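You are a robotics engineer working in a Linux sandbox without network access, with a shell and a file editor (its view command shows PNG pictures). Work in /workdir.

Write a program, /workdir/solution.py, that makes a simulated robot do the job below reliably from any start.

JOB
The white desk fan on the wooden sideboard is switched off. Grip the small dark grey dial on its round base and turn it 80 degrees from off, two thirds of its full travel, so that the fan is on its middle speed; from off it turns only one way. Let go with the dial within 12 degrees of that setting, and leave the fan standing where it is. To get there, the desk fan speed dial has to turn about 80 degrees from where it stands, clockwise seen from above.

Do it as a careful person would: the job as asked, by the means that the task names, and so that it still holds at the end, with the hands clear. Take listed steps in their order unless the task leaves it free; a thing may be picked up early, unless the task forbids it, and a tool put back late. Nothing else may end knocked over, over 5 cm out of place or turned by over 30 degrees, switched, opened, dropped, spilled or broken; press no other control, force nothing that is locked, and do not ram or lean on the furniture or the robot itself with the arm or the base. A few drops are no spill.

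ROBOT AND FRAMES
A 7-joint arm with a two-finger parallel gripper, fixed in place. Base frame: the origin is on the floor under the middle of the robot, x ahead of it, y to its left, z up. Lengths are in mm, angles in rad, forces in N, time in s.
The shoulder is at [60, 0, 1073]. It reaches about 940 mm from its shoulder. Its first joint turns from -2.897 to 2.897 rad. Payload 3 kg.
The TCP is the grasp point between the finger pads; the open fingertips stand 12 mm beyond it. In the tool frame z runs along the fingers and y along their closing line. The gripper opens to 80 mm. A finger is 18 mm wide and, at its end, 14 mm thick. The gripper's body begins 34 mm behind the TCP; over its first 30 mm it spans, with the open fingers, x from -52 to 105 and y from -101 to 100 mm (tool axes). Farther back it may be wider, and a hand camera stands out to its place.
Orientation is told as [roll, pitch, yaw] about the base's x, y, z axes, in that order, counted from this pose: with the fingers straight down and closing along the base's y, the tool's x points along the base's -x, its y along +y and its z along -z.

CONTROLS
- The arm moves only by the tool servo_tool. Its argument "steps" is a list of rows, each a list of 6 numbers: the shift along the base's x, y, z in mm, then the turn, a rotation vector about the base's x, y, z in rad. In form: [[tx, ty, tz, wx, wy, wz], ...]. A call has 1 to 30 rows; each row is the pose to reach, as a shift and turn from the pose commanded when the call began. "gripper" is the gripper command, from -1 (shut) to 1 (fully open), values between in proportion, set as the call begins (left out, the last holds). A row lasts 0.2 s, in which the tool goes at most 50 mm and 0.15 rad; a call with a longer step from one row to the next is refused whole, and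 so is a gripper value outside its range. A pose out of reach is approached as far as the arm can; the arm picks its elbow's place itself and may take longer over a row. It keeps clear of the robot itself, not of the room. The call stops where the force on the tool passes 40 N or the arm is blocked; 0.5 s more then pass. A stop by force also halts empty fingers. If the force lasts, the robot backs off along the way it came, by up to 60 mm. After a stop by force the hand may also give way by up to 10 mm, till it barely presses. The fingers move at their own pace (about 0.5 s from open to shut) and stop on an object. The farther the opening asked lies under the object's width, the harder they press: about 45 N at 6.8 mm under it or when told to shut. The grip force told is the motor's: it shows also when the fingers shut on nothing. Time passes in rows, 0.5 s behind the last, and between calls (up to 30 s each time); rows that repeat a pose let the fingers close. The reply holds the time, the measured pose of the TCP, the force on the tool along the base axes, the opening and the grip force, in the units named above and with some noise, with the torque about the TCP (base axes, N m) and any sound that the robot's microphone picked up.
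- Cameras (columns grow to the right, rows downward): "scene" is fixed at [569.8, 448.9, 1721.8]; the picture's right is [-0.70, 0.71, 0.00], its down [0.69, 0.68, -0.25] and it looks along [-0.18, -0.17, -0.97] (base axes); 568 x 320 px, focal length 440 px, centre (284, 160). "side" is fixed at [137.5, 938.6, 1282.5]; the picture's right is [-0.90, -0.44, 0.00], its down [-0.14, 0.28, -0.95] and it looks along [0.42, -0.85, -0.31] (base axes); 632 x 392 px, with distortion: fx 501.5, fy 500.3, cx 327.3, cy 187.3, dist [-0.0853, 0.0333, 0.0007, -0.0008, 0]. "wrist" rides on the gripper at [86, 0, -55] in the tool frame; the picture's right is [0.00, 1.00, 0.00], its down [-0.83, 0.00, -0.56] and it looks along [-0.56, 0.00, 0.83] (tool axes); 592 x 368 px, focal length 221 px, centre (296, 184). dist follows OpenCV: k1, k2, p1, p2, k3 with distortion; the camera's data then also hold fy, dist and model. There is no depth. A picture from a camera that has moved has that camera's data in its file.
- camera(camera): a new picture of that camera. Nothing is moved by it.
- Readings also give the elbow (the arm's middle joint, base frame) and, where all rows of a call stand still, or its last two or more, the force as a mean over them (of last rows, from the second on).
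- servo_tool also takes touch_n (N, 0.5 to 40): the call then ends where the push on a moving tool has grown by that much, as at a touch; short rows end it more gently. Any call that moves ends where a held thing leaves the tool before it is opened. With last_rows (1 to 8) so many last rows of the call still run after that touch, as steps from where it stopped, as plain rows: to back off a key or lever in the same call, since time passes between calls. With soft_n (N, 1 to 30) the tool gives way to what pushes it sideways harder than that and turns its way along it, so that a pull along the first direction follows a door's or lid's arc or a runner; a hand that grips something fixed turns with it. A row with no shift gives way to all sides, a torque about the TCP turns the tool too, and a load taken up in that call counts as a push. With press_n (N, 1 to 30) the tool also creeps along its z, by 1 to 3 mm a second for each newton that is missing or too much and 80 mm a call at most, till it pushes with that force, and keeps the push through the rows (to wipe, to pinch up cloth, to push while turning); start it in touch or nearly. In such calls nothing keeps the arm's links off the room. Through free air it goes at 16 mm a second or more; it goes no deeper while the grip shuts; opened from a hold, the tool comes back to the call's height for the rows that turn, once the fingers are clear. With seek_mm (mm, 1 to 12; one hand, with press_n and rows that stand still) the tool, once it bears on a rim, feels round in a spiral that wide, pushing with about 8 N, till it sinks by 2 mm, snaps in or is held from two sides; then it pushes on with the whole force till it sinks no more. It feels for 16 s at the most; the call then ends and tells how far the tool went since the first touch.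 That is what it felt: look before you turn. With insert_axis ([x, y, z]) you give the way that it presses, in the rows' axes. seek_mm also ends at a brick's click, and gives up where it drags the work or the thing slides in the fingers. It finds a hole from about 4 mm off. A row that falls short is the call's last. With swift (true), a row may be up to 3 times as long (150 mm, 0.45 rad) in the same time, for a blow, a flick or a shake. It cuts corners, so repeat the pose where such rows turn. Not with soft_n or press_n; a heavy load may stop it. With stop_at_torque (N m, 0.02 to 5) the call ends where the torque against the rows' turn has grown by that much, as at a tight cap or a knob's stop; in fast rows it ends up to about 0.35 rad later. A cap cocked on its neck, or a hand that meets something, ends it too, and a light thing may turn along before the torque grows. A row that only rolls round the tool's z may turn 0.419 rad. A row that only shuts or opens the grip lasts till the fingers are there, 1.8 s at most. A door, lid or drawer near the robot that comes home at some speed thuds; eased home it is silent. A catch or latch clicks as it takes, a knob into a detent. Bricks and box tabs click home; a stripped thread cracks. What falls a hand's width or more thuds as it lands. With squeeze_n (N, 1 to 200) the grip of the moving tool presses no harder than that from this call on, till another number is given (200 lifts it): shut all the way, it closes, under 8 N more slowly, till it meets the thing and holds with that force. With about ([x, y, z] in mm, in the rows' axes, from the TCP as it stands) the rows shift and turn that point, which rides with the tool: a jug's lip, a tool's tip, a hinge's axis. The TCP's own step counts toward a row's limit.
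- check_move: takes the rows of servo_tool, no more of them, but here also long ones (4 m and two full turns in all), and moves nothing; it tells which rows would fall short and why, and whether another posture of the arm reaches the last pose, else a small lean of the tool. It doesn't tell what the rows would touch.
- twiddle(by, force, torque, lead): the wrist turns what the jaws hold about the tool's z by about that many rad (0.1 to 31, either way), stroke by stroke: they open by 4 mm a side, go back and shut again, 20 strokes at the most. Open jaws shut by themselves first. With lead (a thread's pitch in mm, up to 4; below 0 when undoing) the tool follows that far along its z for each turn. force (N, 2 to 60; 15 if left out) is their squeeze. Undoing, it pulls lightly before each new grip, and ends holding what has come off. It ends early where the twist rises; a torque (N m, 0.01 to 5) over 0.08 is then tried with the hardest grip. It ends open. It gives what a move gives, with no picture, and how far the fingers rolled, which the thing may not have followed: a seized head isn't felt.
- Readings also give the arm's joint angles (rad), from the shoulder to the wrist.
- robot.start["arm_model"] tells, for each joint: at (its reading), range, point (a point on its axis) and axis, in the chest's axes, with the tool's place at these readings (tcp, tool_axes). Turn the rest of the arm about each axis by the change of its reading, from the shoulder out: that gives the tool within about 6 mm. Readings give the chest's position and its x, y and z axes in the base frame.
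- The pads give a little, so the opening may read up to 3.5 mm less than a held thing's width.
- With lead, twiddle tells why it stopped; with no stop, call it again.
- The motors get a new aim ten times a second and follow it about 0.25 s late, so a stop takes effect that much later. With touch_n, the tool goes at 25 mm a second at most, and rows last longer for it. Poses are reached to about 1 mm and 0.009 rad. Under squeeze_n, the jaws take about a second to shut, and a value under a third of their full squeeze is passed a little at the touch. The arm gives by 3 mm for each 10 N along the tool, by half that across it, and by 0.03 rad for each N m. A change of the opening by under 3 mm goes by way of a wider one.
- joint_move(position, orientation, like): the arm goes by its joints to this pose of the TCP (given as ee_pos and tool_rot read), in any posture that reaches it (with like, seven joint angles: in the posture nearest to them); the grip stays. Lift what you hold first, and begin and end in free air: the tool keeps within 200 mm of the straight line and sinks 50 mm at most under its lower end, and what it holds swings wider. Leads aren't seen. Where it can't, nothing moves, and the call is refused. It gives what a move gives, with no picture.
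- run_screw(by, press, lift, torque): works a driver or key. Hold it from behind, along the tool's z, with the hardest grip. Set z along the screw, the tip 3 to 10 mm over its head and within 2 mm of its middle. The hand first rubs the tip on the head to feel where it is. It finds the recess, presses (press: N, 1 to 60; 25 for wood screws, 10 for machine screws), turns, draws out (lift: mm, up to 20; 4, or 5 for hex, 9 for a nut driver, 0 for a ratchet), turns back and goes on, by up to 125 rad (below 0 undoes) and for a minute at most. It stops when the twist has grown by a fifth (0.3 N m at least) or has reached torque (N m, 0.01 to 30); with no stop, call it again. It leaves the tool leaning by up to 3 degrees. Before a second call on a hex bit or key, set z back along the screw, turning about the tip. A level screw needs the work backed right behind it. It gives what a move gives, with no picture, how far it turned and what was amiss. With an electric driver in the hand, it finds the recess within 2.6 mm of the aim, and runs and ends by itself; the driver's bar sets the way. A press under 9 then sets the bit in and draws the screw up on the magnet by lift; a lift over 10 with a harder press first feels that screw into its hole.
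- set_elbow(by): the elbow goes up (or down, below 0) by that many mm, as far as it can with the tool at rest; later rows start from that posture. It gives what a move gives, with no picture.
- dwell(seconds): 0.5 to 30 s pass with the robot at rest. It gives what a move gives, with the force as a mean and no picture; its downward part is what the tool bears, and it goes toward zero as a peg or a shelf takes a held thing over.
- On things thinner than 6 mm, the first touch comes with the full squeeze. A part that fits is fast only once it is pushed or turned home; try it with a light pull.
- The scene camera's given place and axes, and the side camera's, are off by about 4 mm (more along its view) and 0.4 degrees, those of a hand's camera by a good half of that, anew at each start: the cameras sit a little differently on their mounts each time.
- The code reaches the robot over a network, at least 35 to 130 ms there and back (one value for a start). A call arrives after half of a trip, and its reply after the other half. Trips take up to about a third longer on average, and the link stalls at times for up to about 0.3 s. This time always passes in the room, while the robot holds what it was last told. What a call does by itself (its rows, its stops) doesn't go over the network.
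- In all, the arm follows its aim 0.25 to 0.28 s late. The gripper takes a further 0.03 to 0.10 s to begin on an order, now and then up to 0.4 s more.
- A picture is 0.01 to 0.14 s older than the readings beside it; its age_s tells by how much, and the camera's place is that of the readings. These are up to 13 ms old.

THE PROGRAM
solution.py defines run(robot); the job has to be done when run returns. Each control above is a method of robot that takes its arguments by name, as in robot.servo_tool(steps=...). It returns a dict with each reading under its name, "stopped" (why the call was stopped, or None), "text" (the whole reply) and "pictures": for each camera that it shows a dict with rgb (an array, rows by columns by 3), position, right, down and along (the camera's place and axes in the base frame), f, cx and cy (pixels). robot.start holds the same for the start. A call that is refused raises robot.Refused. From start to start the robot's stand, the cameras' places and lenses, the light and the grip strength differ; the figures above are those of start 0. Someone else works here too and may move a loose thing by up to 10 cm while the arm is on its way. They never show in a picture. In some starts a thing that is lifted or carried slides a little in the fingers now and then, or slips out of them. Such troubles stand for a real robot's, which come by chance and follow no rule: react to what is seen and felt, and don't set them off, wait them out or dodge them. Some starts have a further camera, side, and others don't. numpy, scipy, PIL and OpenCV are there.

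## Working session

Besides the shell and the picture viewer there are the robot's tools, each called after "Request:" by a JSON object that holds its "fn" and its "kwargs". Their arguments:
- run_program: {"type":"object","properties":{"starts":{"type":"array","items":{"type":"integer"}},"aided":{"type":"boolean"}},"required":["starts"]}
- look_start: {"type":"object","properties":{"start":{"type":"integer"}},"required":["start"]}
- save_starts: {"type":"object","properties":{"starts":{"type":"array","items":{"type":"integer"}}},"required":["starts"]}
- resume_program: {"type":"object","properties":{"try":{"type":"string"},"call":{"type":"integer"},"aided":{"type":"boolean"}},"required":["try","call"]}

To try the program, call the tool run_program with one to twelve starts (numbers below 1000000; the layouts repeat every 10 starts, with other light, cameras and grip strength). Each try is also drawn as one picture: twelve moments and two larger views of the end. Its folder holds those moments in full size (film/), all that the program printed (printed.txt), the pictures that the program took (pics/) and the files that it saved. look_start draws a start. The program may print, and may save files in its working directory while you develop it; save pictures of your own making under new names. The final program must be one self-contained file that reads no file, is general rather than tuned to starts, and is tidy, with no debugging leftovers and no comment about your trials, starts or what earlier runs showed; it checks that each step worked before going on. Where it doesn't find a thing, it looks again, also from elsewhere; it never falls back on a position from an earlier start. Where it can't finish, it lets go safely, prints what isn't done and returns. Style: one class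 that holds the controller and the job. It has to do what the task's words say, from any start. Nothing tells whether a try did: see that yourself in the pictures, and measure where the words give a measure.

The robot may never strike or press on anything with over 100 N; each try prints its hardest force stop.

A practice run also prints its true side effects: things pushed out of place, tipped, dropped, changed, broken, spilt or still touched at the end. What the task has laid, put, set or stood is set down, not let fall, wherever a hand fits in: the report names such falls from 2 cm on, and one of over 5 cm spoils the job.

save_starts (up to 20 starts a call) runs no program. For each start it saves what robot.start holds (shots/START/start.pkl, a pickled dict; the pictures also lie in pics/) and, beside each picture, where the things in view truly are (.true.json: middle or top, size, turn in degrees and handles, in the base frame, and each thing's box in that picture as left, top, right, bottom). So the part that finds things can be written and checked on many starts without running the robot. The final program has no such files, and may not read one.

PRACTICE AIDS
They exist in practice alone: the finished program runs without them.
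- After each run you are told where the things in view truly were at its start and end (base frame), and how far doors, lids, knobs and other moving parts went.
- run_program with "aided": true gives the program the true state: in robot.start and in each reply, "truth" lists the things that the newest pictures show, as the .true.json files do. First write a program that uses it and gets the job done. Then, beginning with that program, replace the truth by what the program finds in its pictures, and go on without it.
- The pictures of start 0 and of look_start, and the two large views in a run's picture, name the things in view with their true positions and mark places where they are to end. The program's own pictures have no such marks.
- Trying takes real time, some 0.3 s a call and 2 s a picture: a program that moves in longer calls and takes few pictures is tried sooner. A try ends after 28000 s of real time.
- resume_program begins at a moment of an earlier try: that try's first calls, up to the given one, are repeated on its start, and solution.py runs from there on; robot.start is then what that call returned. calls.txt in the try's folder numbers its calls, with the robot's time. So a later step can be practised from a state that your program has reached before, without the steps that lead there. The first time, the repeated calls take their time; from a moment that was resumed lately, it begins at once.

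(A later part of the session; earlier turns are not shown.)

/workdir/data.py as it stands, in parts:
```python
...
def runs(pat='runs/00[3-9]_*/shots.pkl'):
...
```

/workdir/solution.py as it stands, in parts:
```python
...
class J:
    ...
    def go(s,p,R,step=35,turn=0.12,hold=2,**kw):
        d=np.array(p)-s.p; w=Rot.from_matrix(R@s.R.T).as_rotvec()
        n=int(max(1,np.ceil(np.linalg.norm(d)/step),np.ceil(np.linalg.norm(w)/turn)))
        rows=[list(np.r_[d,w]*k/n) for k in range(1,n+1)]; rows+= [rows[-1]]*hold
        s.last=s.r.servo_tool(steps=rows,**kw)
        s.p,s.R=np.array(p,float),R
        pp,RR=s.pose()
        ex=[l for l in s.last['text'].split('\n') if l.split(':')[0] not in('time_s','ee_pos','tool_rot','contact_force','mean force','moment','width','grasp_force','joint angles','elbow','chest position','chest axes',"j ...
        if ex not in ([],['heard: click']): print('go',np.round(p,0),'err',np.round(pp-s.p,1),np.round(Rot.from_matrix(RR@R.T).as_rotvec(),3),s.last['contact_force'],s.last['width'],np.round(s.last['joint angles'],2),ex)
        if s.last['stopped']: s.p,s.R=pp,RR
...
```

View /workdir/pics/m1.png

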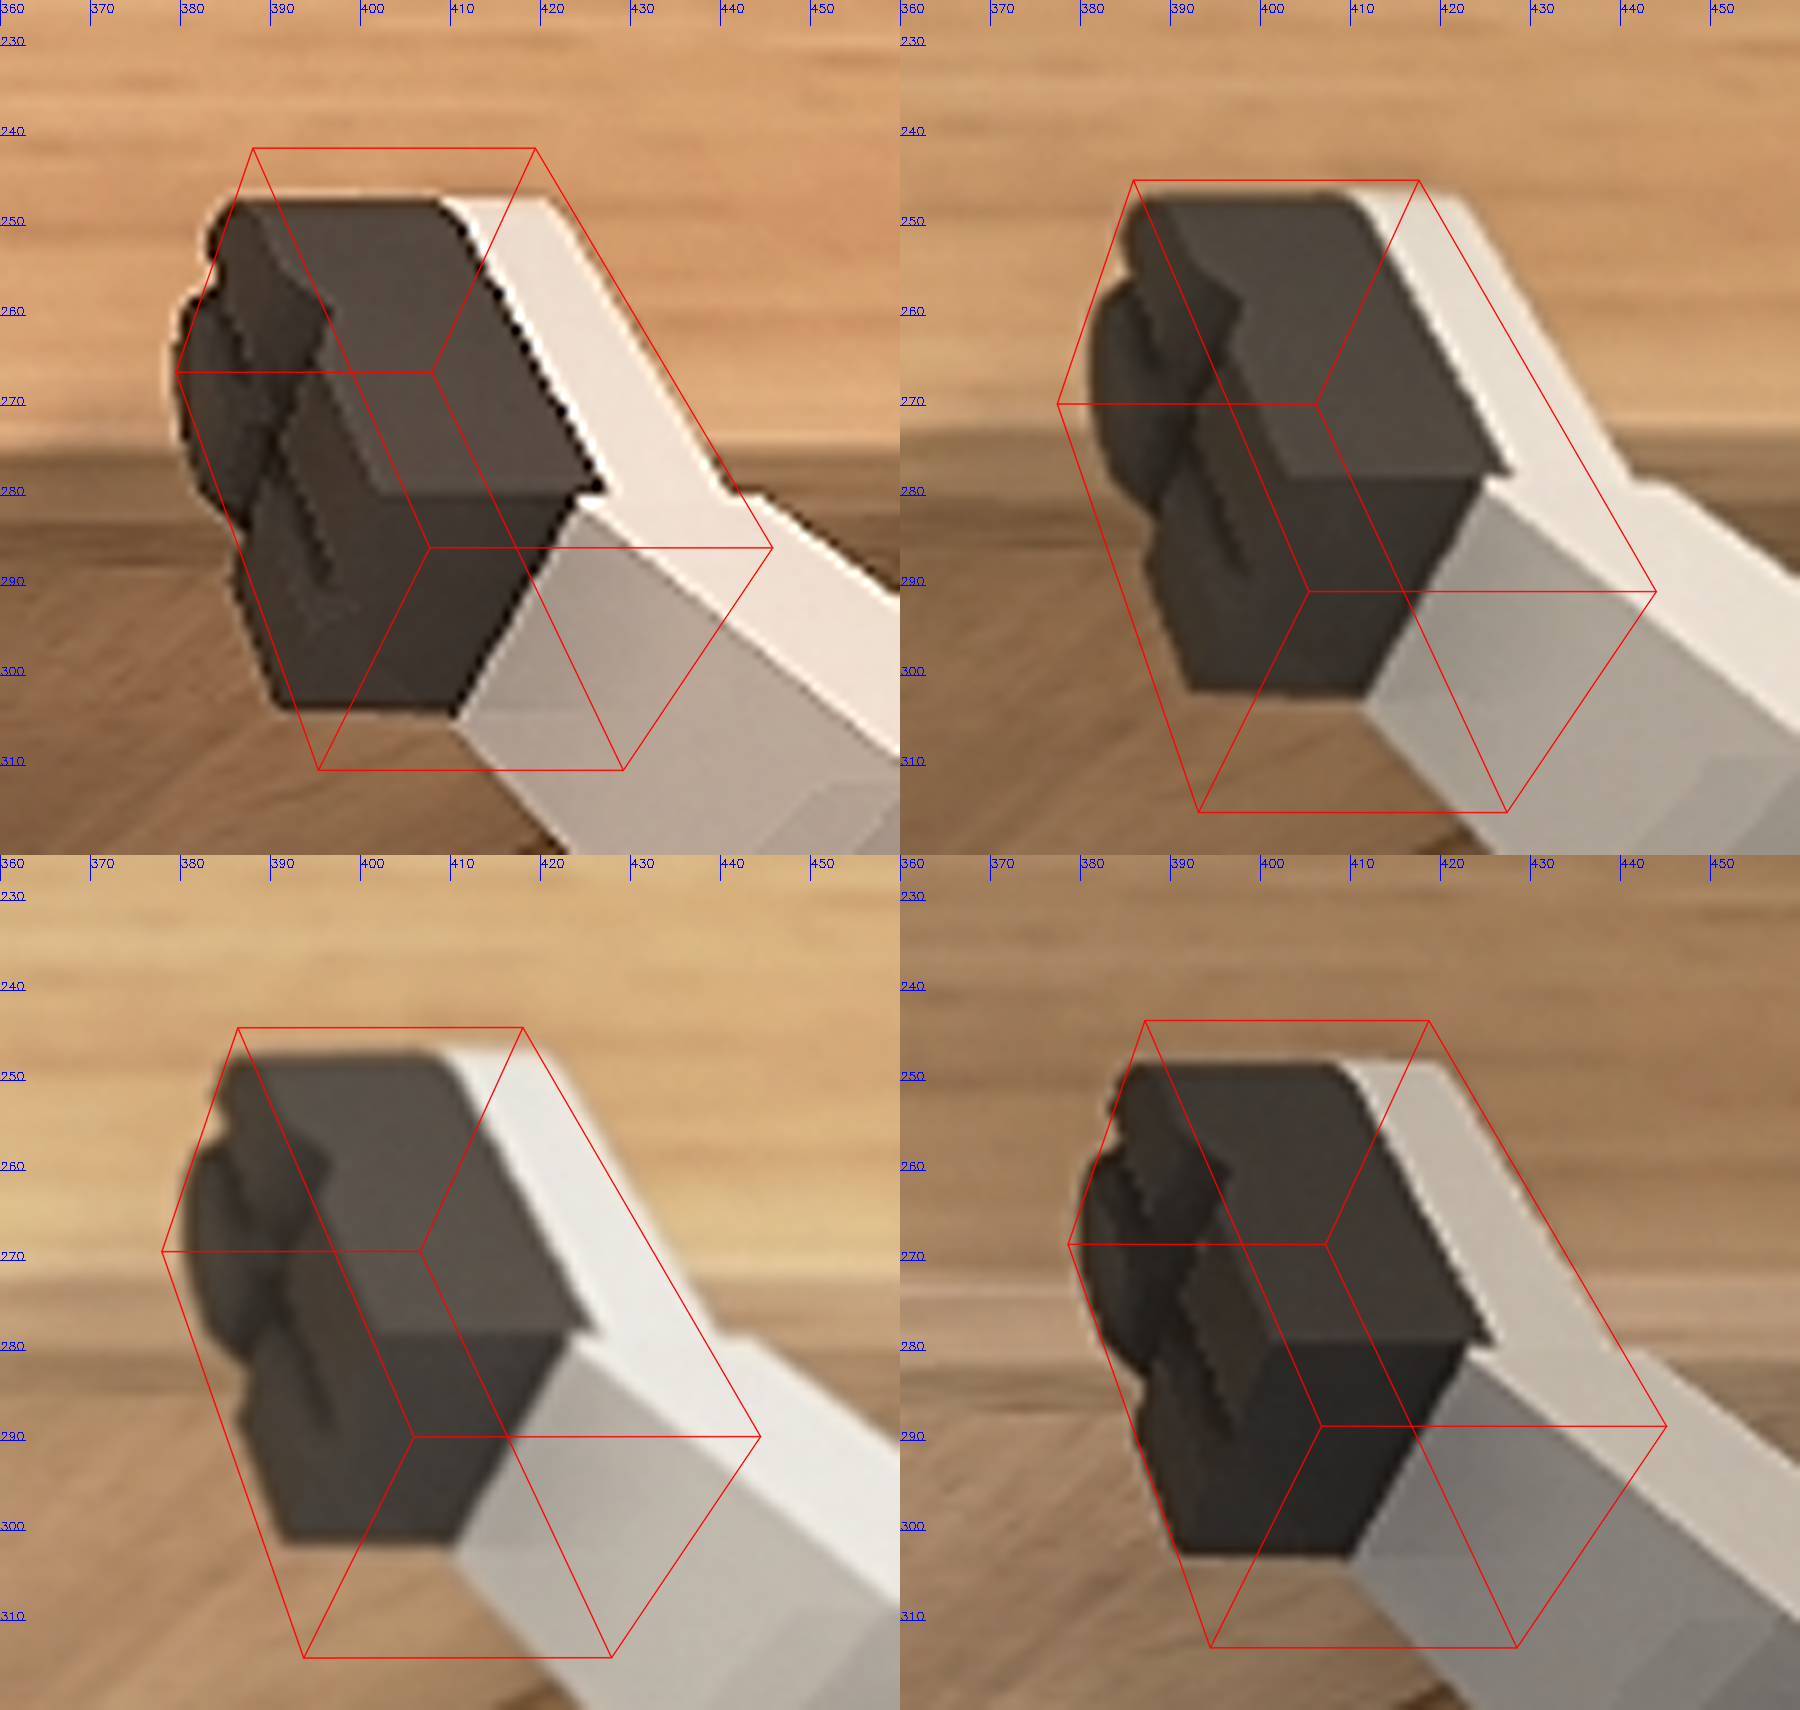

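```bash
cd /workdir; cp solution.py aided_collect.py; cat > vis.py <<'E'
import cv2
import numpy as np
from scipy.ndimage import gaussian_filter1d, map_coordinates
from scipy.optimize import least_squares
from scipy.spatial.transform import Rotation

UP = np.array([0.0, 0.0, 1.0])


class Vis:
    BASE_RADIUS, BASE_ROUNDING, BASE_DROP, BASE_BEHIND = 105.0, 5.0, 31.0, 70.0
    DIAL_RADIUS, DIAL_TAPER, DIAL_HEIGHT = 16.0, 0.05, 13.0
    MARK_HEIGHT, MARK_FROM, MARK_TO = 23.0, 7.0, 13.5
    PAD_HALF, PAD_TIP, PAD_HEEL, PAD_THICK, PAD_THICK2, PAD_IN = 8.8, 10.5, -5.5, 10.5, 9.5, 0.0
    PAD_X = 0.0

    @staticmethod
    def level(angle):
        angle = np.asarray(angle, float)
        return np.stack([np.cos(angle), np.sin(angle), np.zeros_like(angle)], -1)

    @staticmethod
    def make_view(picture):
        rgb = cv2.GaussianBlur(np.asarray(picture["rgb"], np.float32), (0, 0), 0.6)
        red, blue = rgb[..., 0], rgb[..., 2]
        view = {key: np.asarray(picture[key], float) for key in ("position", "right", "down", "along")}
        view.update(f=np.array([picture["f"], picture.get("fy") or picture["f"]], float),
                    centre=np.array([picture["cx"], picture["cy"]], float) - 0.5,
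                    dist=picture.get("dist"),
                    grey=rgb.mean(axis=2),
                    colour=np.abs((red - blue) / (red + blue + 10) - 0.03))
        return view

    @staticmethod
    def project(view, points):
        rays = points - view["position"]
        depth = np.maximum(rays @ view["along"], 1e-3)
        x, y = rays @ view["right"] / depth, rays @ view["down"] / depth
        if view["dist"] is not None:
            k1, k2, p1, p2, k3 = view["dist"]
            r2 = np.minimum(x * x + y * y, 3.0)
            gain = 1 + r2 * (k1 + r2 * (k2 + r2 * k3))
            x, y = (x * gain + 2 * p1 * x * y + p2 * (r2 + 2 * x * x),
                    y * gain + 2 * p2 * x * y + p1 * (r2 + 2 * y * y))
        return np.stack([x, y], -1) * view["f"] + view["centre"]

    @staticmethod
    def sample(image, pixels):
        return map_coordinates(image, [pixels[..., 1], pixels[..., 0]], order=1, cval=np.nan)

    def find_edges(self, view, layer, points, outward, reach):
        pixels = self.project(view, points)
        normals = self.project(view, points + outward) - pixels
        normals /= np.linalg.norm(normals, axis=1, keepdims=True)
        steps = np.arange(-reach - 3, reach + 3.01, 0.25)
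        profiles = self.sample(view[layer], pixels[:, None] + normals[:, None] * steps[:, None])
        rise = np.nan_to_num(gaussian_filter1d(profiles, 3, axis=1, order=1, mode="nearest"))[:, 12:-12]
        best = rise.argmax(axis=1)
        rows = np.arange(len(best))
        inner, outer = profiles[rows, best + 2], profiles[rows, best + 22]
        contrast = np.nan_to_num(outer - inner if layer == "colour" else (outer - inner) / (outer + inner + 1))
        seen = (contrast > 0.06) & (best > 0) & (best < rise.shape[1] - 1)
        return pixels + normals * steps[best + 12, None], normals, seen

    def fit_outline(self, view, outline, guess, reaches):
        state = np.array(guess, float)
        for reach in reaches:
            edges = [self.find_edges(view, layer, points, outward, reach) for layer, points, outward in outline(state)]

            def misses(trial):
                return [((self.project(view, part[1]) - pixels) * normals).sum(axis=1)
                        for part, (pixels, normals, _) in zip(outline(trial), edges)]

            seen = np.concatenate([edge[2] for edge in edges])
            start = state
            state = least_squares(lambda trial: np.r_[np.concatenate(misses(trial))[seen], 1e-3 * (trial - start)], start,
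                                  loss="cauchy", f_scale=0.2 * reach, x_scale="jac", max_nfev=30).x
        self.dbg = (edges, misses(state))
        return state, [np.mean(edge[2] & (np.abs(miss) < 1.2)) for edge, miss in zip(edges, misses(state))]

    def pad_outline(self, width):
        half, tip, heel = self.PAD_HALF, self.PAD_TIP, self.PAD_HEEL
        sides = [((half, 1.5, tip), (half, 8.5, tip), (0, 0, 1)),
                 ((half, self.PAD_THICK, tip - 2), (half, self.PAD_THICK, heel + 2), (0.3, 1, 0)),
                 ((half - 3, self.PAD_THICK2, heel), (2 - half, self.PAD_THICK2, heel), (0, 1, -0.6)),
                 ((-half, 1.5, heel), (-half, 7.5, heel), (0, 0, -1)),
                 ((-half, self.PAD_IN, heel + 0.5), (-half, self.PAD_IN, heel + 4), (0, -1, -0.3))]
        points = np.vstack([np.linspace(a, b, 8) for a, b, _ in sides]) + [self.PAD_X, width / 2, 0]
        outward = np.repeat([side[2] for side in sides], 8, axis=0)
        return np.vstack([points, points * [1, -1, 1]]), np.vstack([outward, outward * [1, -1, 1]])

    def calibrate(self, view, position, axes, width):
        points, outward = self.pad_outline(width)
        outline = lambda shift: [("grey", position + (points - shift) @ axes.T, outward @ axes.T)]
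        shifts = np.mgrid[-9:10, -9:10, -6:7:2].reshape(3, -1).T
        trials = position + (points - shifts[:, None]) @ axes.T
        step = 1.2 * outward @ axes.T
        light = np.log(view["grey"] + 5)
        contrast = self.sample(light, self.project(view, trials + step)) - self.sample(light, self.project(view, trials - step))
        guess = shifts[np.clip(np.nan_to_num(contrast), -0.5, 0.7).mean(axis=1).argmax()]
        shift, (share,) = self.fit_outline(view, outline, guess, (4, 2.5))
        return shift, share

    def fan_outline(self, view, fan):
        foot, heading = fan[:3], fan[3]
        middle = foot + self.BASE_BEHIND * self.level(heading) - self.BASE_DROP * UP
        angles = np.linspace(0, 2 * np.pi, 72, endpoint=False)
        radial = self.level(angles)
        rim = middle + self.BASE_RADIUS * radial
        outward = np.cross(self.level(angles + np.pi / 2), view["position"] - rim)
        outward /= np.linalg.norm(outward, axis=1, keepdims=True)
        base = rim + self.BASE_ROUNDING * outward

        eye = view["position"] - foot
        bearing = np.arctan2(eye[1], eye[0])
        span = np.arccos(min(self.DIAL_RADIUS / np.hypot(eye[0], eye[1]), 0.9))
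        wall = np.linspace(1, self.DIAL_HEIGHT - 2, 10)
        angles = bearing + span * np.r_[-np.ones(10), np.linspace(-1, 1, 30), np.ones(10)]
        heights = np.r_[wall, np.zeros(30), wall][:, None]
        radial = self.level(angles)
        dial = foot + (self.DIAL_RADIUS - self.DIAL_TAPER * heights) * radial + heights * UP
        return [("colour", base, outward), ("grey", dial, radial)]

    def base_candidates(self, view):
        cell, ring = 7.0, self.BASE_RADIUS + self.BASE_ROUNDING
        grid = np.stack(np.meshgrid(np.arange(-300, 1150, cell), np.arange(-1050, 1050, cell), indexing="ij"), -1)
        spokes = self.level(np.linspace(0, 2 * np.pi, 24, endpoint=False))[:, :2] / cell
        pad = int(ring / cell) + 4
        colour = cv2.GaussianBlur(view["colour"], (0, 0), 1.0)
        shape = np.array(grid.shape[:2]) - 2 * pad
        best, best_height = np.zeros(shape, np.float32), np.zeros(shape)
        eye = view["position"][2]
        for height in eye - np.exp(np.arange(np.log(90), np.log(max(eye - 400, 100)), 0.035)):
            pixels = self.project(view, np.dstack([grid, np.full(grid.shape[:2], height)]))
            pixels = np.clip(pixels, -100, 10000).astype(np.float32)
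            plan = cv2.remap(colour, pixels, None, cv2.INTER_LINEAR, borderValue=np.nan)

            def shifted(offset):
                i, j = pad + np.round(offset).astype(int)
                return plan[i:i + shape[0], j:j + shape[1]]

            score = np.zeros(shape, np.float32)
            for spoke in spokes:
                score += np.fmax(np.minimum(shifted(spoke * (ring + 11)) - shifted(spoke * (ring - 11)), 0.15), 0)
            best_height[score > best] = height
            best = np.maximum(best, score)
        best /= 0.15 * len(spokes)
        for _ in range(6):
            i, j = np.unravel_index(best.argmax(), best.shape)
            if best[i, j] < 0.35:
                return
            self.coarse = best[i, j]
            yield np.r_[grid[i + pad, j + pad], best_height[i, j]]
            best[max(i - 4, 0):i + 5, max(j - 4, 0):j + 5] = 0

    def place_dial(self, view, middle):
        headings = np.radians(np.arange(0, 360, 3.0))
        feet = middle + self.BASE_DROP * UP - self.BASE_BEHIND * self.level(headings)
        ring = self.level(np.linspace(0, 2 * np.pi, 16, endpoint=False))
        light = np.log(view["grey"] + 5)
        inside = self.sample(light, self.project(view, feet[:, None] + 10 * ring + 4 * UP))
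        around = self.sample(light, self.project(view, feet[:, None] + 26 * ring))
        best = np.clip(np.nan_to_num(around - inside), -0.3, 0.4).mean(axis=1).argmax()
        return np.r_[feet[best], headings[best]]

    def find_fan(self, view):
        self.tried = []
        for middle in self.base_candidates(view):
            fan = np.r_[middle + self.BASE_DROP * UP - self.BASE_BEHIND * self.level(0), 0]
            base_only = lambda foot: self.fan_outline(view, np.r_[foot, 0])[:1]
            foot, _ = self.fit_outline(view, base_only, fan[:3], (10, 5))
            fan = self.place_dial(view, middle + foot - fan[:3])
            fan, shares = self.fit_outline(view, lambda trial: self.fan_outline(view, trial), fan, (6, 3, 2))
            self.tried.append((self.coarse, fan, shares))
            if min(shares) > 0.45:
                return fan
        return None

    def read_pointer(self, view, fan):
        angles = np.radians(np.arange(-60, 180, 0.5))
        along, across = self.level(fan[3] - angles), self.level(fan[3] - angles + np.pi / 2)
        line = fan[:3] + self.MARK_HEIGHT * UP + np.linspace(self.MARK_FROM, self.MARK_TO, 8)[:, None, None] * along

        def strip(*offsets):
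            return np.mean([self.sample(view["grey"], self.project(view, line + offset * across)) for offset in offsets], axis=(0, 1))

        mark, left, right = strip(-0.7, 0, 0.7), strip(2.2, 2.8), strip(-2.2, -2.8)
        best = np.nan_to_num(mark / np.maximum(left, right)).argmax()
        near = np.abs(angles - angles[best]) < np.radians(12)
        weights = np.maximum(mark - (left + right) / 2, 0)[near] ** 2
        return np.degrees(np.average(angles[near], weights=weights + 1e-9)), mark[best] / max(left[best], right[best])
E
cat > t7.py <<'E'
from vis import *; from data import *; import time
R0=np.diag([-1.,1,-1])
V=Vis()
def tool(s): return np.array(s['read']['ee_pos']),Rotation.from_euler('xyz',s['read']['tool_rot']).as_matrix()@R0
np.set_printoptions(suppress=True,precision=2,linewidth=200)
if __name__=='__main__':
  for n,S in runs('runs/004_*/shots.pkl').items():
    s=S[1];p,R=tool(s); t=time.time()
    sh,q=V.calibrate(V.make_view(s['pic']),p,R,s['read']['width'])
    print(n,sh,q,'true cam',(s['pic']['position']-p)@R+sh,round(time.time()-t,2))
    for s in S:
        v=V.make_view(s['pic']); p,R=tool(s); v['position']=v['position']+R@sh; t=time.time()
        f=V.find_fan(v)
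        if f is None: print('   ',s['tag'],'NONE',V.tried); continue
        a,c=V.read_pointer(v,f)
        print('   ',s['tag'],f[:3]-s['D'],round((np.degrees(f[3])+180)%360-180,1),len(V.tried),np.round(V.tried[-1][0],2),np.array(V.tried[-1][2]),'ptr',round(a-s['now'],1),round(c,2),round(time.time()-t,2))
E
python3 t7.py
```

```text
004_start20 [0.33 1.71 0.79] 0.8 true cam [ 86.01   0.67 -54.36] 0.35
    stage [ 4.15 -0.07 -2.19] -0.1 1 0.96 [0.89 1.  ] ptr -0.7 1.21 0.62
    far NONE [(np.float32(0.9353033), array([695.04, 458.97, 856.05,   3.73]), [np.float64(0.6944444444444444), np.float64(0.34)]), (np.float32(0.63616914), array([695.36, 458.97, 855.95,   3.73]), [np.float64(0.6944444444444444), np.float64(0.32)]), (np.float32(0.4379015), array([686.06, 469.49, 856.08,   3.93]), [np.float64(0.7222222222222222), np.float64(0.12)]), (np.float32(0.4141721), array([752.78, 463.87, 826.96,   3.58]), [np.float64(0.2361111111111111), np.float64(0.48)]), (np.float32(0.39888296), array([517.41, 303.77, 930.23,   1.24]), [np.float64(0.1111111111111111), np.float64(0.28)]), (np.float32(0.3977674), array([689.74, 465.88, 855.98,   3.86]), [np.float64(0.6944444444444444), np.float64(0.08)])]
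    near [ 0.31 -0.27  0.68] -1.0 1 0.87 [0.74 1.  ] ptr 7.4 1.31 0.4
    near [0.87 0.46 1.39] 0.2 1 0.89 [0.75 1.  ] ptr -5.4 1.28 0.41
    at [-0.22  0.42  1.3 ] -0.1 2 0.44 [0.62 0.76] ptr -2.4 1.47 0.59
    at NONE [(np.float32(0.665901), array([566.07, 398.04, 857.25,   0.32]), [np.float64(0.6388888888888888), np.float64(0.06)]), (np.float32(0.44593227), array([567.6 , 393.78, 857.25,   0.39]), [np.float64(0.6388888888888888), np.float64(0.1)]), (np.float32(0.41204867), array([567.09, 395.55, 857.22,   0.36]), [np.float64(0.625), np.float64(0.08)]), (np.float32(0.38041285), array([567.17, 395.63, 857.14,   0.36]), [np.float64(0.6111111111111112), np.float64(0.12)]), (np.float32(0.3502926), array([565.03, 401.36, 857.24,   0.27]), [np.float64(0.6388888888888888), np.float64(0.04)])]
    at NONE [(np.float32(0.661791), array([567.67, 394.09, 857.2 ,   0.38]), [np.float64(0.625), np.float64(0.2)]), (np.float32(0.43532166), array([567.7 , 393.69, 857.23,   0.39]), [np.float64(0.625), np.float64(0.12)]), (np.float32(0.41819957), array([567.66, 394.01, 857.19,   0.38]), [np.float64(0.625), np.float64(0.14)]), (np.float32(0.37253132), array([573.94, 385.29, 856.53,   0.53]), [np.float64(0.4861111111111111), np.float64(0.24)]), (np.float32(0.3630972), array([568.45, 392.24, 857.17,   0.41]), [np.float64(0.625), np.float64(0.22)])]
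    near [0.98 0.44 1.18] 0.3 1 0.89 [0.69 1.  ] ptr -25.0 1.25 0.54
004_start21 [ 3.51  1.26 -0.8 ] 0.6875 true cam [ 89.21   0.75 -56.16] 0.15
    stage [ 2.37 -0.65 -1.71] -0.4 1 0.95 [0.85 1.  ] ptr -1.4 1.14 0.43
    far NONE [(np.float32(0.93506616), array([632.85, 418.83, 857.27,   3.93]), [np.float64(0.6944444444444444), np.float64(0.12)]), (np.float32(0.5463185), array([641.42, 408.83, 857.27,   3.75]), [np.float64(0.7083333333333334), np.float64(0.34)]), (np.float32(0.4293522), array([632.64, 418.73, 857.4 ,   3.93]), [np.float64(0.7083333333333334), np.float64(0.1)]), (np.float32(0.42382258), array([632.58, 418.85, 857.38,   3.93]), [np.float64(0.7083333333333334), np.float64(0.1)]), (np.float32(0.40982944), array([670.27, 276.86, 938.92,   5.55]), [np.float64(0.18055555555555555), np.float64(0.34)]), (np.float32(0.39651293), array([700.46, 247.98, 926.78,   5.63]), [np.float64(0.19444444444444445), np.float64(0.18)])]
    near [-0.08 -0.52  0.61] -1.3 2 0.5 [0.71 1.  ] ptr 6.4 1.28 0.58
    near [0.31 0.6  1.2 ] -0.1 1 0.89 [0.68 1.  ] ptr -5.6 1.25 0.44
    at NONE [(np.float32(0.6666667), array([511.9 , 368.82, 857.53,   0.02]), [np.float64(0.625), np.float64(0.32)]), (np.float32(0.4250873), array([512.05, 368.92, 857.5 ,   0.02]), [np.float64(0.625), np.float64(0.38)]), (np.float32(0.39982924), array([511.98, 368.88, 857.55,   0.02]), [np.float64(0.625), np.float64(0.34)]), (np.float32(0.3623413), array([512.05, 368.92, 857.51,   0.02]), [np.float64(0.625), np.float64(0.4)]), (np.float32(0.3585709), array([511.9 , 368.01, 857.54,   0.03]), [np.float64(0.6388888888888888), np.float64(0.22)]), (np.float32(0.3535567), array([517.82, 366.7 , 854.44,   0.06]), [np.float64(0.3055555555555556), np.float64(0.22)])]
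    at NONE [(np.float32(0.66601133), array([517.99, 341.69, 857.5 ,   0.42]), [np.float64(0.625), np.float64(0.12)]), (np.float32(0.41318262), array([515.98, 346.35, 857.48,   0.35]), [np.float64(0.6388888888888888), np.float64(0.08)]), (np.float32(0.40956077), array([515.65, 347.04, 857.49,   0.34]), [np.float64(0.625), np.float64(0.08)]), (np.float32(0.3944656), array([512.87, 344.93, 859.23,   0.35]), [np.float64(0.3611111111111111), np.float64(0.12)]), (np.float32(0.3676481), array([516.  , 346.4 , 857.49,   0.35]), [np.float64(0.625), np.float64(0.06)])]
    at NONE [(np.float32(0.6675911), array([516.92, 342.72, 857.76,   0.39]), [np.float64(0.6527777777777778), np.float64(0.24)]), (np.float32(0.41114432), array([515.95, 345.56, 857.67,   0.35]), [np.float64(0.6527777777777778), np.float64(0.18)]), (np.float32(0.40607306), array([515.96, 345.65, 857.68,   0.35]), [np.float64(0.6388888888888888), np.float64(0.14)]), (np.float32(0.38515294), array([516.67, 342.65, 857.85,   0.39]), [np.float64(0.5833333333333334), np.float64(0.2)]), (np.float32(0.3602156), array([519.39, 338.91, 857.48,   0.46]), [np.float64(0.6111111111111112), np.float64(0.12)])]
    near [0.53 0.08 1.16] 0.1 1 0.89 [0.68 0.98] ptr -22.6 1.24 0.52
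004_start22 [3.67 2.14 0.55] 0.7 true cam [ 89.62   1.13 -54.77] 0.26
    stage [ 0.88  0.67 -1.23] 0.3 1 0.96 [0.93 1.  ] ptr -1.2 1.17 0.61
    far NONE [(np.float32(0.9490706), array([640.83, 359.89, 857.47,   3.74]), [np.float64(0.7777777777777778), np.float64(0.34)]), (np.float32(0.59510255), array([640.93, 359.94, 857.4 ,   3.74]), [np.float64(0.75), np.float64(0.36)]), (np.float32(0.42678747), array([640.8 , 360.01, 857.42,   3.74]), [np.float64(0.7777777777777778), np.float64(0.34)]), (np.float32(0.41536003), array([620.81, 379.37, 857.49,   4.14]), [np.float64(0.7638888888888888), np.float64(0.08)]), (np.float32(0.39141265), array([633.38, 369.18, 857.32,   3.91]), [np.float64(0.7777777777777778), np.float64(0.1)]), (np.float32(0.38578483), array([640.99, 359.95, 857.33,   3.74]), [np.float64(0.75), np.float64(0.34)])]
    near [-0.39  0.1   0.91] -0.8 2 0.48 [0.69 1.  ] ptr 6.2 1.32 0.65
    near [0.34 0.61 0.97] 0.6 1 0.88 [0.69 1.  ] ptr -5.5 1.36 0.5
    at [-1.12 -2.88  1.09] 2.8 1 0.67 [0.64 0.46] ptr -15.2 1.37 0.49
    at NONE [(np.float32(0.66766775), array([511.95, 316.8 , 857.27,   0.05]), [np.float64(0.6388888888888888), np.float64(0.44)]), (np.float32(0.4067733), array([512.58, 318.27, 857.04,   0.03]), [np.float64(0.5972222222222222), np.float64(0.4)]), (np.float32(0.39780918), array([512.06, 318.39, 857.17,   0.03]), [np.float64(0.625), np.float64(0.3)])]
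    at NONE [(np.float32(0.6673131), array([519.58, 289.31, 857.31,   0.47]), [np.float64(0.6388888888888888), np.float64(0.14)]), (np.float32(0.41616485), array([519.58, 289.43, 857.29,   0.47]), [np.float64(0.625), np.float64(0.16)]), (np.float32(0.38924217), array([519.58, 289.31, 857.28,   0.47]), [np.float64(0.625), np.float64(0.14)]), (np.float32(0.38406792), array([519.6 , 289.45, 857.26,   0.46]), [np.float64(0.625), np.float64(0.22)]), (np.float32(0.3509408), array([520.47, 289.12, 856.93,   0.47]), [np.float64(0.5277777777777778), np.float64(0.2)])]
    near [0.56 0.76 0.58] 0.6 1 0.88 [0.75 0.92] ptr -23.4 1.35 0.48
004_start23 [ 3.46 -2.6   0.81] 0.725 true cam [ 89.73  -1.68 -53.58] 0.14
    stage [ 2.23  0.58 -3.11] 0.1 1 0.95 [0.83 1.  ] ptr 0.1 1.1 0.55
    far [1.22 0.54 0.24] 0.1 6 0.4 [0.75 1.  ] ptr 0.5 1.14 1.09
    near [ 0.68 -0.16  0.41] -0.7 1 0.88 [0.69 1.  ] ptr 7.4 1.28 0.49
    near [-0.02  0.45  0.29] 0.6 1 0.89 [0.69 1.  ] ptr -3.7 1.26 0.41
    at NONE [(np.float32(0.6622386), array([565.58, 395.4 , 857.16,   0.36]), [np.float64(0.6388888888888888), np.float64(0.16)]), (np.float32(0.4226979), array([566.37, 394.15, 857.13,   0.38]), [np.float64(0.6388888888888888), np.float64(0.18)]), (np.float32(0.39523762), array([565.89, 394.88, 857.16,   0.37]), [np.float64(0.6388888888888888), np.float64(0.1)]), (np.float32(0.3771163), array([571.45, 383.35, 857.21,   0.55]), [np.float64(0.6388888888888888), np.float64(0.16)]), (np.float32(0.3552112), array([570.97, 384.51, 857.14,   0.54]), [np.float64(0.6388888888888888), np.float64(0.26)])]
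    at NONE [(np.float32(0.6383576), array([564.78, 397.27, 856.97,   0.33]), [np.float64(0.6388888888888888), np.float64(0.04)]), (np.float32(0.4108476), array([565.66, 394.89, 856.95,   0.37]), [np.float64(0.6388888888888888), np.float64(0.02)]), (np.float32(0.40828297), array([564.55, 397.93, 856.95,   0.32]), [np.float64(0.6388888888888888), np.float64(0.04)]), (np.float32(0.35539585), array([565.7 , 394.83, 856.95,   0.37]), [np.float64(0.6388888888888888), np.float64(0.02)]), (np.float32(0.35087088), array([566.56, 392.9 , 856.91,   0.4 ]), [np.float64(0.6388888888888888), np.float64(0.02)])]
    at NONE [(np.float32(0.6666667), array([564.78, 396.95, 857.2 ,   0.34]), [np.float64(0.6388888888888888), np.float64(0.12)]), (np.float32(0.4220289), array([567.08, 391.24, 857.19,   0.42]), [np.float64(0.6388888888888888), np.float64(0.16)]), (np.float32(0.3921501), array([564.71, 396.88, 857.19,   0.34]), [np.float64(0.6388888888888888), np.float64(0.12)]), (np.float32(0.37666175), array([561.47, 391.92, 859.85,   0.4 ]), [np.float64(0.3055555555555556), np.float64(0.14)])]
    near [-0.06  0.18  0.36] 0.6 1 0.9 [0.74 1.  ] ptr -24.1 1.27 0.41
004_start24 [ 1.23 -1.06 -2.33] 0.8 true cam [ 87.22  -0.81 -56.  ] 0.08
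    stage [ 3.14 -0.62 -2.11] -0.2 1 0.95 [0.89 1.  ] ptr -0.4 1.18 0.41
    far [ 0.96 -0.32  0.86] -0.2 1 0.94 [0.75 1.  ] ptr -0.1 1.17 0.44
    near NONE [(np.float32(0.8928641), array([644.8 , 403.22, 856.99,   3.65]), [np.float64(0.6805555555555556), np.float64(0.06)]), (np.float32(0.56033915), array([ 866.77, -615.98,  697.6 ,    3.77]), [np.float64(0.2361111111111111), np.float64(0.68)]), (np.float32(0.54927105), array([ 834.02, -632.52,  693.66,    4.8 ]), [np.float64(0.2916666666666667), np.float64(0.32)]), (np.float32(0.53096634), array([1013.33, -754.29,  604.83,    3.72]), [np.float64(0.3472222222222222), np.float64(0.5)]), (np.float32(0.51905787), array([ 936.79, -659.17,  662.85,    4.69]), [np.float64(0.3888888888888889), np.float64(0.36)]), (np.float32(0.51876885), array([ 838.66, -648.25,  688.82,    4.86]), [np.float64(0.4166666666666667), np.float64(0.6)])]
    near [ 0.41 -0.03  0.97] 0.1 1 0.88 [0.72 1.  ] ptr -5.1 1.26 0.35
    at [-1.3  -0.17  1.24] -0.1 2 0.43 [0.61 0.74] ptr -2.3 1.47 0.46
    at [-1.04 -0.11  1.44] -0.1 3 0.42 [0.6  0.78] ptr -8.6 1.52 0.53
    at NONE [(np.float32(0.6681455), array([521.39, 333.19, 857.62,   0.54]), [np.float64(0.6527777777777778), np.float64(0.14)]), (np.float32(0.4399354), array([515.61, 345.12, 857.6 ,   0.35]), [np.float64(0.6527777777777778), np.float64(0.14)]), (np.float32(0.43458575), array([518.45, 338.68, 857.59,   0.46]), [np.float64(0.6527777777777778), np.float64(0.08)]), (np.float32(0.40630388), array([508.55, 343.95, 861.69,   0.35]), [np.float64(0.25), np.float64(0.14)]), (np.float32(0.3544704), array([515.63, 345.22, 857.59,   0.35]), [np.float64(0.6388888888888888), np.float64(0.14)]), (np.float32(0.35219368), array([520.12, 336.01, 857.49,   0.5 ]), [np.float64(0.625), np.float64(0.2)])]
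    near [ 0.11 -0.09  0.88] 0.2 1 0.88 [0.72 0.9 ] ptr -24.5 1.27 0.37
004_start25 [ 3.63  0.64 -8.12] 0.7 true cam [ 89.1    0.98 -63.53] 0.1
    stage [ 3.65  0.99 -0.38] 0.3 1 0.96 [0.9 1. ] ptr -0.3 1.17 0.39
    far [0.42 0.6  2.87] 0.4 1 0.94 [0.72 1.  ] ptr -0.2 1.13 0.38
    near [ 0.46 -0.4   2.25] -0.8 1 0.89 [0.69 1.  ] ptr 6.7 1.28 0.41
    near [-0.03  0.82  2.45] 0.9 1 0.87 [0.72 1.  ] ptr -4.2 1.31 0.39
    at [-0.6   0.47  2.14] 0.7 1 0.67 [0.64 0.68] ptr -1.7 1.47 0.43
    at [-0.66  0.29  2.34] 0.8 2 0.42 [0.62 0.74] ptr -8.5 1.51 0.6
    at [-0.71  0.16  2.25] 0.8 2 0.42 [0.64 0.78] ptr -10.6 1.44 0.61
    near [0.11 0.49 2.49] 1.3 1 0.89 [0.64 0.94] ptr -21.8 1.28 0.52
004_start26 [ 2.12 -0.75 -2.51] 0.6125 true cam [ 88.11  -0.7  -56.4 ] 0.09
    stage [2.63 0.41 0.61] -0.2 1 0.96 [0.92 1.  ] ptr 0.2 1.18 0.55
    far [0.58 0.   2.37] -0.2 5 0.42 [0.75 1.  ] ptr -0.3 1.14 1.37
    near [0.12 0.16 1.97] -1.0 1 0.89 [0.71 1.  ] ptr 7.0 1.29 0.56
    near [-0.22  0.15  2.45] 0.0 1 0.89 [0.65 1.  ] ptr -4.3 1.28 0.53
    at NONE [(np.float32(0.6376106), array([567.4 , 394.12, 857.96,   0.38]), [np.float64(0.625), np.float64(0.04)]), (np.float32(0.43610016), array([567.41, 394.09, 857.97,   0.38]), [np.float64(0.625), np.float64(0.04)]), (np.float32(0.41091946), array([567.38, 394.09, 857.97,   0.38]), [np.float64(0.625), np.float64(0.04)]), (np.float32(0.3878915), array([564.67, 401.86, 857.99,   0.27]), [np.float64(0.6388888888888888), np.float64(0.1)]), (np.float32(0.3523023), array([567.43, 393.99, 857.96,   0.38]), [np.float64(0.625), np.float64(0.04)]), (np.float32(0.35104713), array([572.16, 400.25, 854.35,   0.31]), [np.float64(0.2916666666666667), np.float64(0.38)])]
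    at NONE [(np.float32(0.6541065), array([568.5 , 392.18, 857.83,   0.42]), [np.float64(0.6388888888888888), np.float64(0.12)]), (np.float32(0.43174115), array([571.46, 386.04, 857.8 ,   0.51]), [np.float64(0.6388888888888888), np.float64(0.28)]), (np.float32(0.42952442), array([568.47, 392.26, 857.8 ,   0.41]), [np.float64(0.6388888888888888), np.float64(0.12)]), (np.float32(0.37825963), array([569.27, 389.9 , 857.86,   0.45]), [np.float64(0.6388888888888888), np.float64(0.02)]), (np.float32(0.376623), array([567.38, 394.62, 857.85,   0.38]), [np.float64(0.6388888888888888), np.float64(0.12)]), (np.float32(0.3545122), array([571.53, 385.94, 857.83,   0.52]), [np.float64(0.6388888888888888), np.float64(0.28)])]
    at NONE [(np.float32(0.64532936), array([566.2 , 397.51, 857.98,   0.33]), [np.float64(0.6388888888888888), np.float64(0.16)]), (np.float32(0.43702352), array([566.15, 398.01, 857.97,   0.33]), [np.float64(0.6388888888888888), np.float64(0.18)]), (np.float32(0.43364218), array([570.5 , 388.4 , 857.88,   0.48]), [np.float64(0.6388888888888888), np.float64(0.22)]), (np.float32(0.42083034), array([570.04, 388.8 , 857.98,   0.47]), [np.float64(0.6388888888888888), np.float64(0.22)]), (np.float32(0.38098955), array([566.79, 395.75, 857.99,   0.36]), [np.float64(0.6388888888888888), np.float64(0.1)]), (np.float32(0.36623108), array([570.25, 388.5 , 857.89,   0.47]), [np.float64(0.625), np.float64(0.2)])]
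    near [0.28 0.18 1.9 ] 0.6 1 0.88 [0.71 1.  ] ptr -20.8 1.22 0.53
004_start27 [ 2.96 -0.31 -2.02] 0.725 true cam [ 88.86  -0.81 -56.4 ] 0.11
    stage [ 1.56  0.3  -0.5 ] -0.4 1 0.96 [0.9 1. ] ptr -1.3 1.2 0.55
    far NONE [(np.float32(0.94509953), array([641.16, 408.36, 858.27,   3.72]), [np.float64(0.7361111111111112), np.float64(0.42)]), (np.float32(0.53207874), array([637.48, 413.46, 858.1 ,   3.81]), [np.float64(0.7361111111111112), np.float64(0.06)]), (np.float32(0.45149904), array([637.13, 414.07, 858.03,   3.82]), [np.float64(0.7777777777777778), np.float64(0.06)]), (np.float32(0.4472641), array([641.28, 408.4 , 858.18,   3.72]), [np.float64(0.7222222222222222), np.float64(0.4)]), (np.float32(0.38065922), array([710.64, 263.99, 928.81,   5.32]), [np.float64(0.18055555555555555), np.float64(0.28)]), (np.float32(0.37907022), array([631.81, 420.03, 858.11,   3.94]), [np.float64(0.75), np.float64(0.06)])]
    near [-0.24  0.36  1.1 ] -1.1 2 0.48 [0.68 1.  ] ptr 7.1 1.35 0.55
    near [-0.18  0.7   1.54] 0.4 1 0.88 [0.72 1.  ] ptr -4.7 1.35 0.36
    at [-1.04 -1.38  1.54] 1.6 5 0.36 [0.64 0.46] ptr -10.0 1.46 0.99
    at NONE [(np.float32(0.6675176), array([514.74, 349.06, 857.8 ,   0.31]), [np.float64(0.6527777777777778), np.float64(0.1)]), (np.float32(0.420766), array([520.66, 336.33, 857.69,   0.51]), [np.float64(0.6388888888888888), np.float64(0.28)]), (np.float32(0.41448098), array([520.55, 336.27, 857.75,   0.51]), [np.float64(0.6527777777777778), np.float64(0.28)]), (np.float32(0.3956211), array([518.51, 340.43, 857.71,   0.45]), [np.float64(0.6388888888888888), np.float64(0.06)]), (np.float32(0.36161938), array([515.9 , 346.16, 857.76,   0.36]), [np.float64(0.6527777777777778), np.float64(0.06)])]
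    at NONE [(np.float32(0.6686783), array([515.76, 347.  , 857.55,   0.33]), [np.float64(0.6388888888888888), np.float64(0.12)]), (np.float32(0.41491923), array([515.97, 346.5 , 857.54,   0.34]), [np.float64(0.6527777777777778), np.float64(0.1)]), (np.float32(0.3969939), array([517.18, 343.14, 857.55,   0.39]), [np.float64(0.6527777777777778), np.float64(0.06)]), (np.float32(0.37523615), array([516.57, 345.21, 857.48,   0.36]), [np.float64(0.6388888888888888), np.float64(0.06)]), (np.float32(0.37438798), array([515.81, 346.97, 857.5 ,   0.33]), [np.float64(0.6388888888888888), np.float64(0.12)])]
    near [0.06 0.14 1.18] 0.5 1 0.88 [0.71 0.94] ptr -23.2 1.37 0.38
004_start28 [ 1.88 -3.07 -3.15] 0.75 true cam [ 88.03  -2.13 -56.99] 0.15
    stage [3.36 0.79 1.52] 0.3 1 0.95 [0.9 1. ] ptr 1.2 1.2 0.51
    far NONE [(np.float32(0.9425029), array([642.53, 364.37, 858.49,   3.81]), [np.float64(0.6944444444444444), np.float64(0.2)]), (np.float32(0.6249999), array([642.82, 364.06, 858.45,   3.8 ]), [np.float64(0.6805555555555556), np.float64(0.16)]), (np.float32(0.469266), array([470.97, 206.19, 931.35,   1.3 ]), [np.float64(0.09722222222222222), np.float64(0.26)]), (np.float32(0.42031613), array([645.82, 359.6 , 858.55,   3.72]), [np.float64(0.6944444444444444), np.float64(0.44)]), (np.float32(0.4180025), array([642.57, 364.16, 858.49,   3.8 ]), [np.float64(0.6944444444444444), np.float64(0.16)]), (np.float32(0.40823433), array([635.89, 371.67, 858.48,   3.95]), [np.float64(0.6944444444444444), np.float64(0.08)])]
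    near NONE [(np.float32(0.89292544), array([643.97, 356.64, 858.48,   3.71]), [np.float64(0.6666666666666666), np.float64(0.02)]), (np.float32(0.5793837), array([643.85, 356.74, 858.49,   3.71]), [np.float64(0.6944444444444444), np.float64(0.06)]), (np.float32(0.53864354), array([ 951.69, -782.35,  749.19,    2.14]), [np.float64(0.4166666666666667), np.float64(0.52)]), (np.float32(0.53461313), array([ 839.46, -701.88,  690.15,    4.88]), [np.float64(0.3611111111111111), np.float64(0.48)]), (np.float32(0.5244091), array([1016.1 , -796.  ,  608.19,    3.86]), [np.float64(0.4166666666666667), np.float64(0.62)]), (np.float32(0.52103424), array([ 772.65, -747.9 ,  725.75,    6.14]), [np.float64(0.4166666666666667), np.float64(0.6)])]
    near [-0.7   0.09  3.48] 0.8 1 0.88 [0.65 1.  ] ptr -3.3 1.32 0.5
    at [-0.93 -0.26  2.36] 0.8 3 0.42 [0.62 0.76] ptr -0.3 1.47 0.91
    at NONE [(np.float32(0.6653132), array([515.88, 299.01, 858.43,   0.32]), [np.float64(0.625), np.float64(0.04)]), (np.float32(0.4459067), array([515.67, 300.28, 858.38,   0.3 ]), [np.float64(0.6111111111111112), np.float64(0.08)]), (np.float32(0.43164012), array([521.41, 286.47, 858.36,   0.51]), [np.float64(0.625), np.float64(0.24)]), (np.float32(0.40828696), array([516.54, 296.85, 858.42,   0.35]), [np.float64(0.625), np.float64(0.04)]), (np.float32(0.3600721), array([521.4 , 286.47, 858.4 ,   0.51]), [np.float64(0.625), np.float64(0.2)]), (np.float32(0.35300308), array([521.48, 286.42, 858.32,   0.52]), [np.float64(0.6111111111111112), np.float64(0.24)])]
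    at NONE [(np.float32(0.6702365), array([516.96, 295.24, 858.25,   0.37]), [np.float64(0.625), np.float64(0.06)]), (np.float32(0.43900168), array([518.28, 292.82, 858.15,   0.41]), [np.float64(0.6111111111111112), np.float64(0.18)]), (np.float32(0.419827), array([520.5 , 289.14, 858.01,   0.47]), [np.float64(0.5833333333333334), np.float64(0.1)]), (np.float32(0.3955023), array([518.09, 292.61, 858.26,   0.41]), [np.float64(0.625), np.float64(0.08)]), (np.float32(0.37095848), array([522.46, 285.27, 858.12,   0.53]), [np.float64(0.5972222222222222), np.float64(0.24)]), (np.float32(0.35592863), array([522.09, 285.38, 858.18,   0.53]), [np.float64(0.6111111111111112), np.float64(0.14)])]
    near [-0.71 -0.12  3.42] 1.6 1 0.89 [0.61 0.92] ptr -17.8 1.28 0.55
004_start29 [ 1.31 -0.02 -3.44] 0.725 true cam [ 87.33  -0.57 -57.33] 0.12
    stage [ 2.62 -0.17 -0.3 ] -0.0 1 0.95 [0.86 1.  ] ptr 0.2 1.19 0.45
    far [ 0.35 -0.15  2.18] 0.2 1 0.93 [0.68 1.  ] ptr 1.0 1.19 0.44
    near [-0.14  0.14  1.89] -0.8 1 0.9 [0.67 1.  ] ptr 7.5 1.3 0.41
    near [ 0.51 -0.03  1.67] 0.7 1 0.88 [0.72 1.  ] ptr -3.9 1.31 0.41
    at [-0.65 -0.23  1.81] 0.3 3 0.42 [0.61 0.64] ptr -1.0 1.47 0.62
    at NONE [(np.float32(0.6392601), array([517.69, 342.64, 858.04,   0.41]), [np.float64(0.6527777777777778), np.float64(0.14)]), (np.float32(0.44235075), array([517.66, 342.57, 858.03,   0.41]), [np.float64(0.6527777777777778), np.float64(0.14)]), (np.float32(0.4148074), array([516.35, 345.7 , 858.02,   0.36]), [np.float64(0.6527777777777778), np.float64(0.14)]), (np.float32(0.36676192), array([517.63, 343.28, 857.94,   0.4 ]), [np.float64(0.6111111111111112), np.float64(0.04)]), (np.float32(0.35317945), array([517.3 , 344.58, 857.93,   0.38]), [np.float64(0.6111111111111112), np.float64(0.14)])]
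    at NONE [(np.float32(0.643061), array([516.12, 346.52, 858.07,   0.35]), [np.float64(0.6388888888888888), np.float64(0.14)]), (np.float32(0.41923365), array([516.21, 346.28, 858.02,   0.35]), [np.float64(0.6388888888888888), np.float64(0.14)]), (np.float32(0.4179223), array([516.22, 346.47, 858.02,   0.35]), [np.float64(0.6388888888888888), np.float64(0.16)]), (np.float32(0.40512967), array([512.28, 346.04, 860.01,   0.35]), [np.float64(0.3472222222222222), np.float64(0.14)]), (np.float32(0.35932842), array([516.89, 344.96, 858.  ,   0.37]), [np.float64(0.625), np.float64(0.1)])]
    near [0.43 0.39 1.56] 0.7 1 0.88 [0.72 1.  ] ptr -22.2 1.29 0.41
004_start4 [1.22 0.72 4.75] 0.8 true cam [ 87.06  -0.36 -49.81] 0.09
    stage [ 2.65 -0.98 -2.75] -0.4 1 0.94 [0.82 1.  ] ptr -0.3 1.16 0.46
    far NONE [(np.float32(0.9320605), array([633.34, 417.86, 856.52,   3.92]), [np.float64(0.7916666666666666), np.float64(0.04)]), (np.float32(0.5767086), array([635.15, 415.63, 856.62,   3.87]), [np.float64(0.7777777777777778), np.float64(0.06)]), (np.float32(0.44351456), array([629.67, 420.96, 856.74,   3.98]), [np.float64(0.8055555555555556), np.float64(0.08)]), (np.float32(0.42163688), array([615.37, 431.03, 856.6 ,   4.23]), [np.float64(0.7777777777777778), np.float64(0.08)]), (np.float32(0.40723366), array([629.93, 420.48, 856.78,   3.97]), [np.float64(0.8194444444444444), np.float64(0.06)]), (np.float32(0.39351177), array([559.51, 304.12, 855.68,   1.18]), [np.float64(0.6111111111111112), np.float64(0.1)])]
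    near [-0.29 -0.62  0.82] -1.1 2 0.48 [0.69 1.  ] ptr 6.6 1.31 0.49
    near [ 0.57 -0.07  0.57] 0.0 1 0.88 [0.71 1.  ] ptr -5.2 1.31 0.36
    at [-0.65  0.44  1.32] -0.9 1 0.67 [0.53 0.64] ptr 0.6 1.52 0.49
    at NONE [(np.float32(0.6669473), array([517.91, 340.17, 857.42,   0.43]), [np.float64(0.625), np.float64(0.06)]), (np.float32(0.41828704), array([515.22, 347.14, 857.38,   0.33]), [np.float64(0.625), np.float64(0.04)]), (np.float32(0.40364265), array([515.17, 347.34, 857.38,   0.32]), [np.float64(0.625), np.float64(0.02)]), (np.float32(0.39537394), array([516.64, 343.41, 857.38,   0.38]), [np.float64(0.625), np.float64(0.02)])]
    at NONE [(np.float32(0.66262454), array([517.32, 341.42, 857.51,   0.41]), [np.float64(0.625), np.float64(0.18)]), (np.float32(0.4161167), array([516.17, 343.96, 857.53,   0.37]), [np.float64(0.625), np.float64(0.06)]), (np.float32(0.40452567), array([517.36, 341.37, 857.51,   0.41]), [np.float64(0.625), np.float64(0.18)]), (np.float32(0.39305556), array([518.25, 339.4 , 857.48,   0.44]), [np.float64(0.625), np.float64(0.06)])]
    near [ 0.68 -0.11  0.94] 0.0 1 0.89 [0.72 0.9 ] ptr -23.7 1.32 0.46
004_start8 [-3.62 -1.24  0.78] 0.7 true cam [ 82.64  -0.72 -54.12] 0.11
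    stage [ 2.39 -0.49  0.06] 0.1 1 0.94 [0.92 1.  ] ptr 1.3 1.24 0.51
    far [ 0.   -0.22  3.11] 0.4 1 0.92 [0.69 1.  ] ptr 1.2 1.11 0.58
    near NONE [(np.float32(0.8973303), array([649.36, 345.25, 857.66,   3.54]), [np.float64(0.6666666666666666), np.float64(0.06)]), (np.float32(0.523519), array([648.32, 347.82, 857.63,   3.58]), [np.float64(0.6527777777777778), np.float64(0.04)]), (np.float32(0.47503102), array([ 833.78, -701.41,  698.91,    4.72]), [np.float64(0.3888888888888889), np.float64(0.56)]), (np.float32(0.46228078), array([ 832.96, -694.33,  701.82,    4.86]), [np.float64(0.3333333333333333), np.float64(0.6)]), (np.float32(0.4479952), array([ 998.75, -777.16,  626.08,    3.74]), [np.float64(0.3472222222222222), np.float64(0.78)]), (np.float32(0.44578025), array([ 981.64, -794.88,  655.16,    4.19]), [np.float64(0.4444444444444444), np.float64(0.58)])]
    near NONE [(np.float32(0.8851749), array([635.76, 368.78, 857.15,   3.89]), [np.float64(0.6805555555555556), np.float64(0.32)]), (np.float32(0.45156667), array([635.78, 368.8 , 857.14,   3.89]), [np.float64(0.6805555555555556), np.float64(0.32)]), (np.float32(0.4330038), array([635.78, 368.81, 857.13,   3.89]), [np.float64(0.6805555555555556), np.float64(0.32)]), (np.float32(0.41025102), array([635.73, 368.77, 857.15,   3.89]), [np.float64(0.6805555555555556), np.float64(0.32)]), (np.float32(0.3827119), array([635.72, 368.79, 857.15,   3.89]), [np.float64(0.6805555555555556), np.float64(0.32)]), (np.float32(0.38182372), array([635.85, 368.79, 857.13,   3.89]), [np.float64(0.6805555555555556), np.float64(0.3)])]
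    at [-0.78  0.02  1.4 ] 0.6 3 0.42 [0.62 0.74] ptr -0.8 1.51 0.82
    at NONE [(np.float32(0.6619049), array([515.05, 300.65, 857.34,   0.29]), [np.float64(0.6111111111111112), np.float64(0.08)]), (np.float32(0.43165788), array([512.69, 317.66, 857.23,   0.04]), [np.float64(0.5972222222222222), np.float64(0.4)]), (np.float32(0.40944988), array([516.9 , 295.14, 857.34,   0.37]), [np.float64(0.625), np.float64(0.08)]), (np.float32(0.4080203), array([511.68, 294.39, 859.94,   0.38]), [np.float64(0.2916666666666667), np.float64(0.24)]), (np.float32(0.35626158), array([512.59, 317.6 , 857.25,   0.04]), [np.float64(0.625), np.float64(0.34)])]
    at NONE [(np.float32(0.66271245), array([516.02, 295.85, 857.55,   0.36]), [np.float64(0.625), np.float64(0.14)]), (np.float32(0.42854917), array([516.23, 295.72, 857.48,   0.36]), [np.float64(0.625), np.float64(0.12)]), (np.float32(0.41740492), array([519.39, 290.12, 857.26,   0.45]), [np.float64(0.5833333333333334), np.float64(0.06)]), (np.float32(0.36690858), array([519.92, 290.58, 856.97,   0.44]), [np.float64(0.5277777777777778), np.float64(0.1)]), (np.float32(0.35808274), array([516.25, 295.82, 857.53,   0.36]), [np.float64(0.625), np.float64(0.12)])]
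    near [-0.32 -0.33  1.59] 1.2 1 0.87 [0.65 0.96] ptr -21.8 1.31 0.48
```

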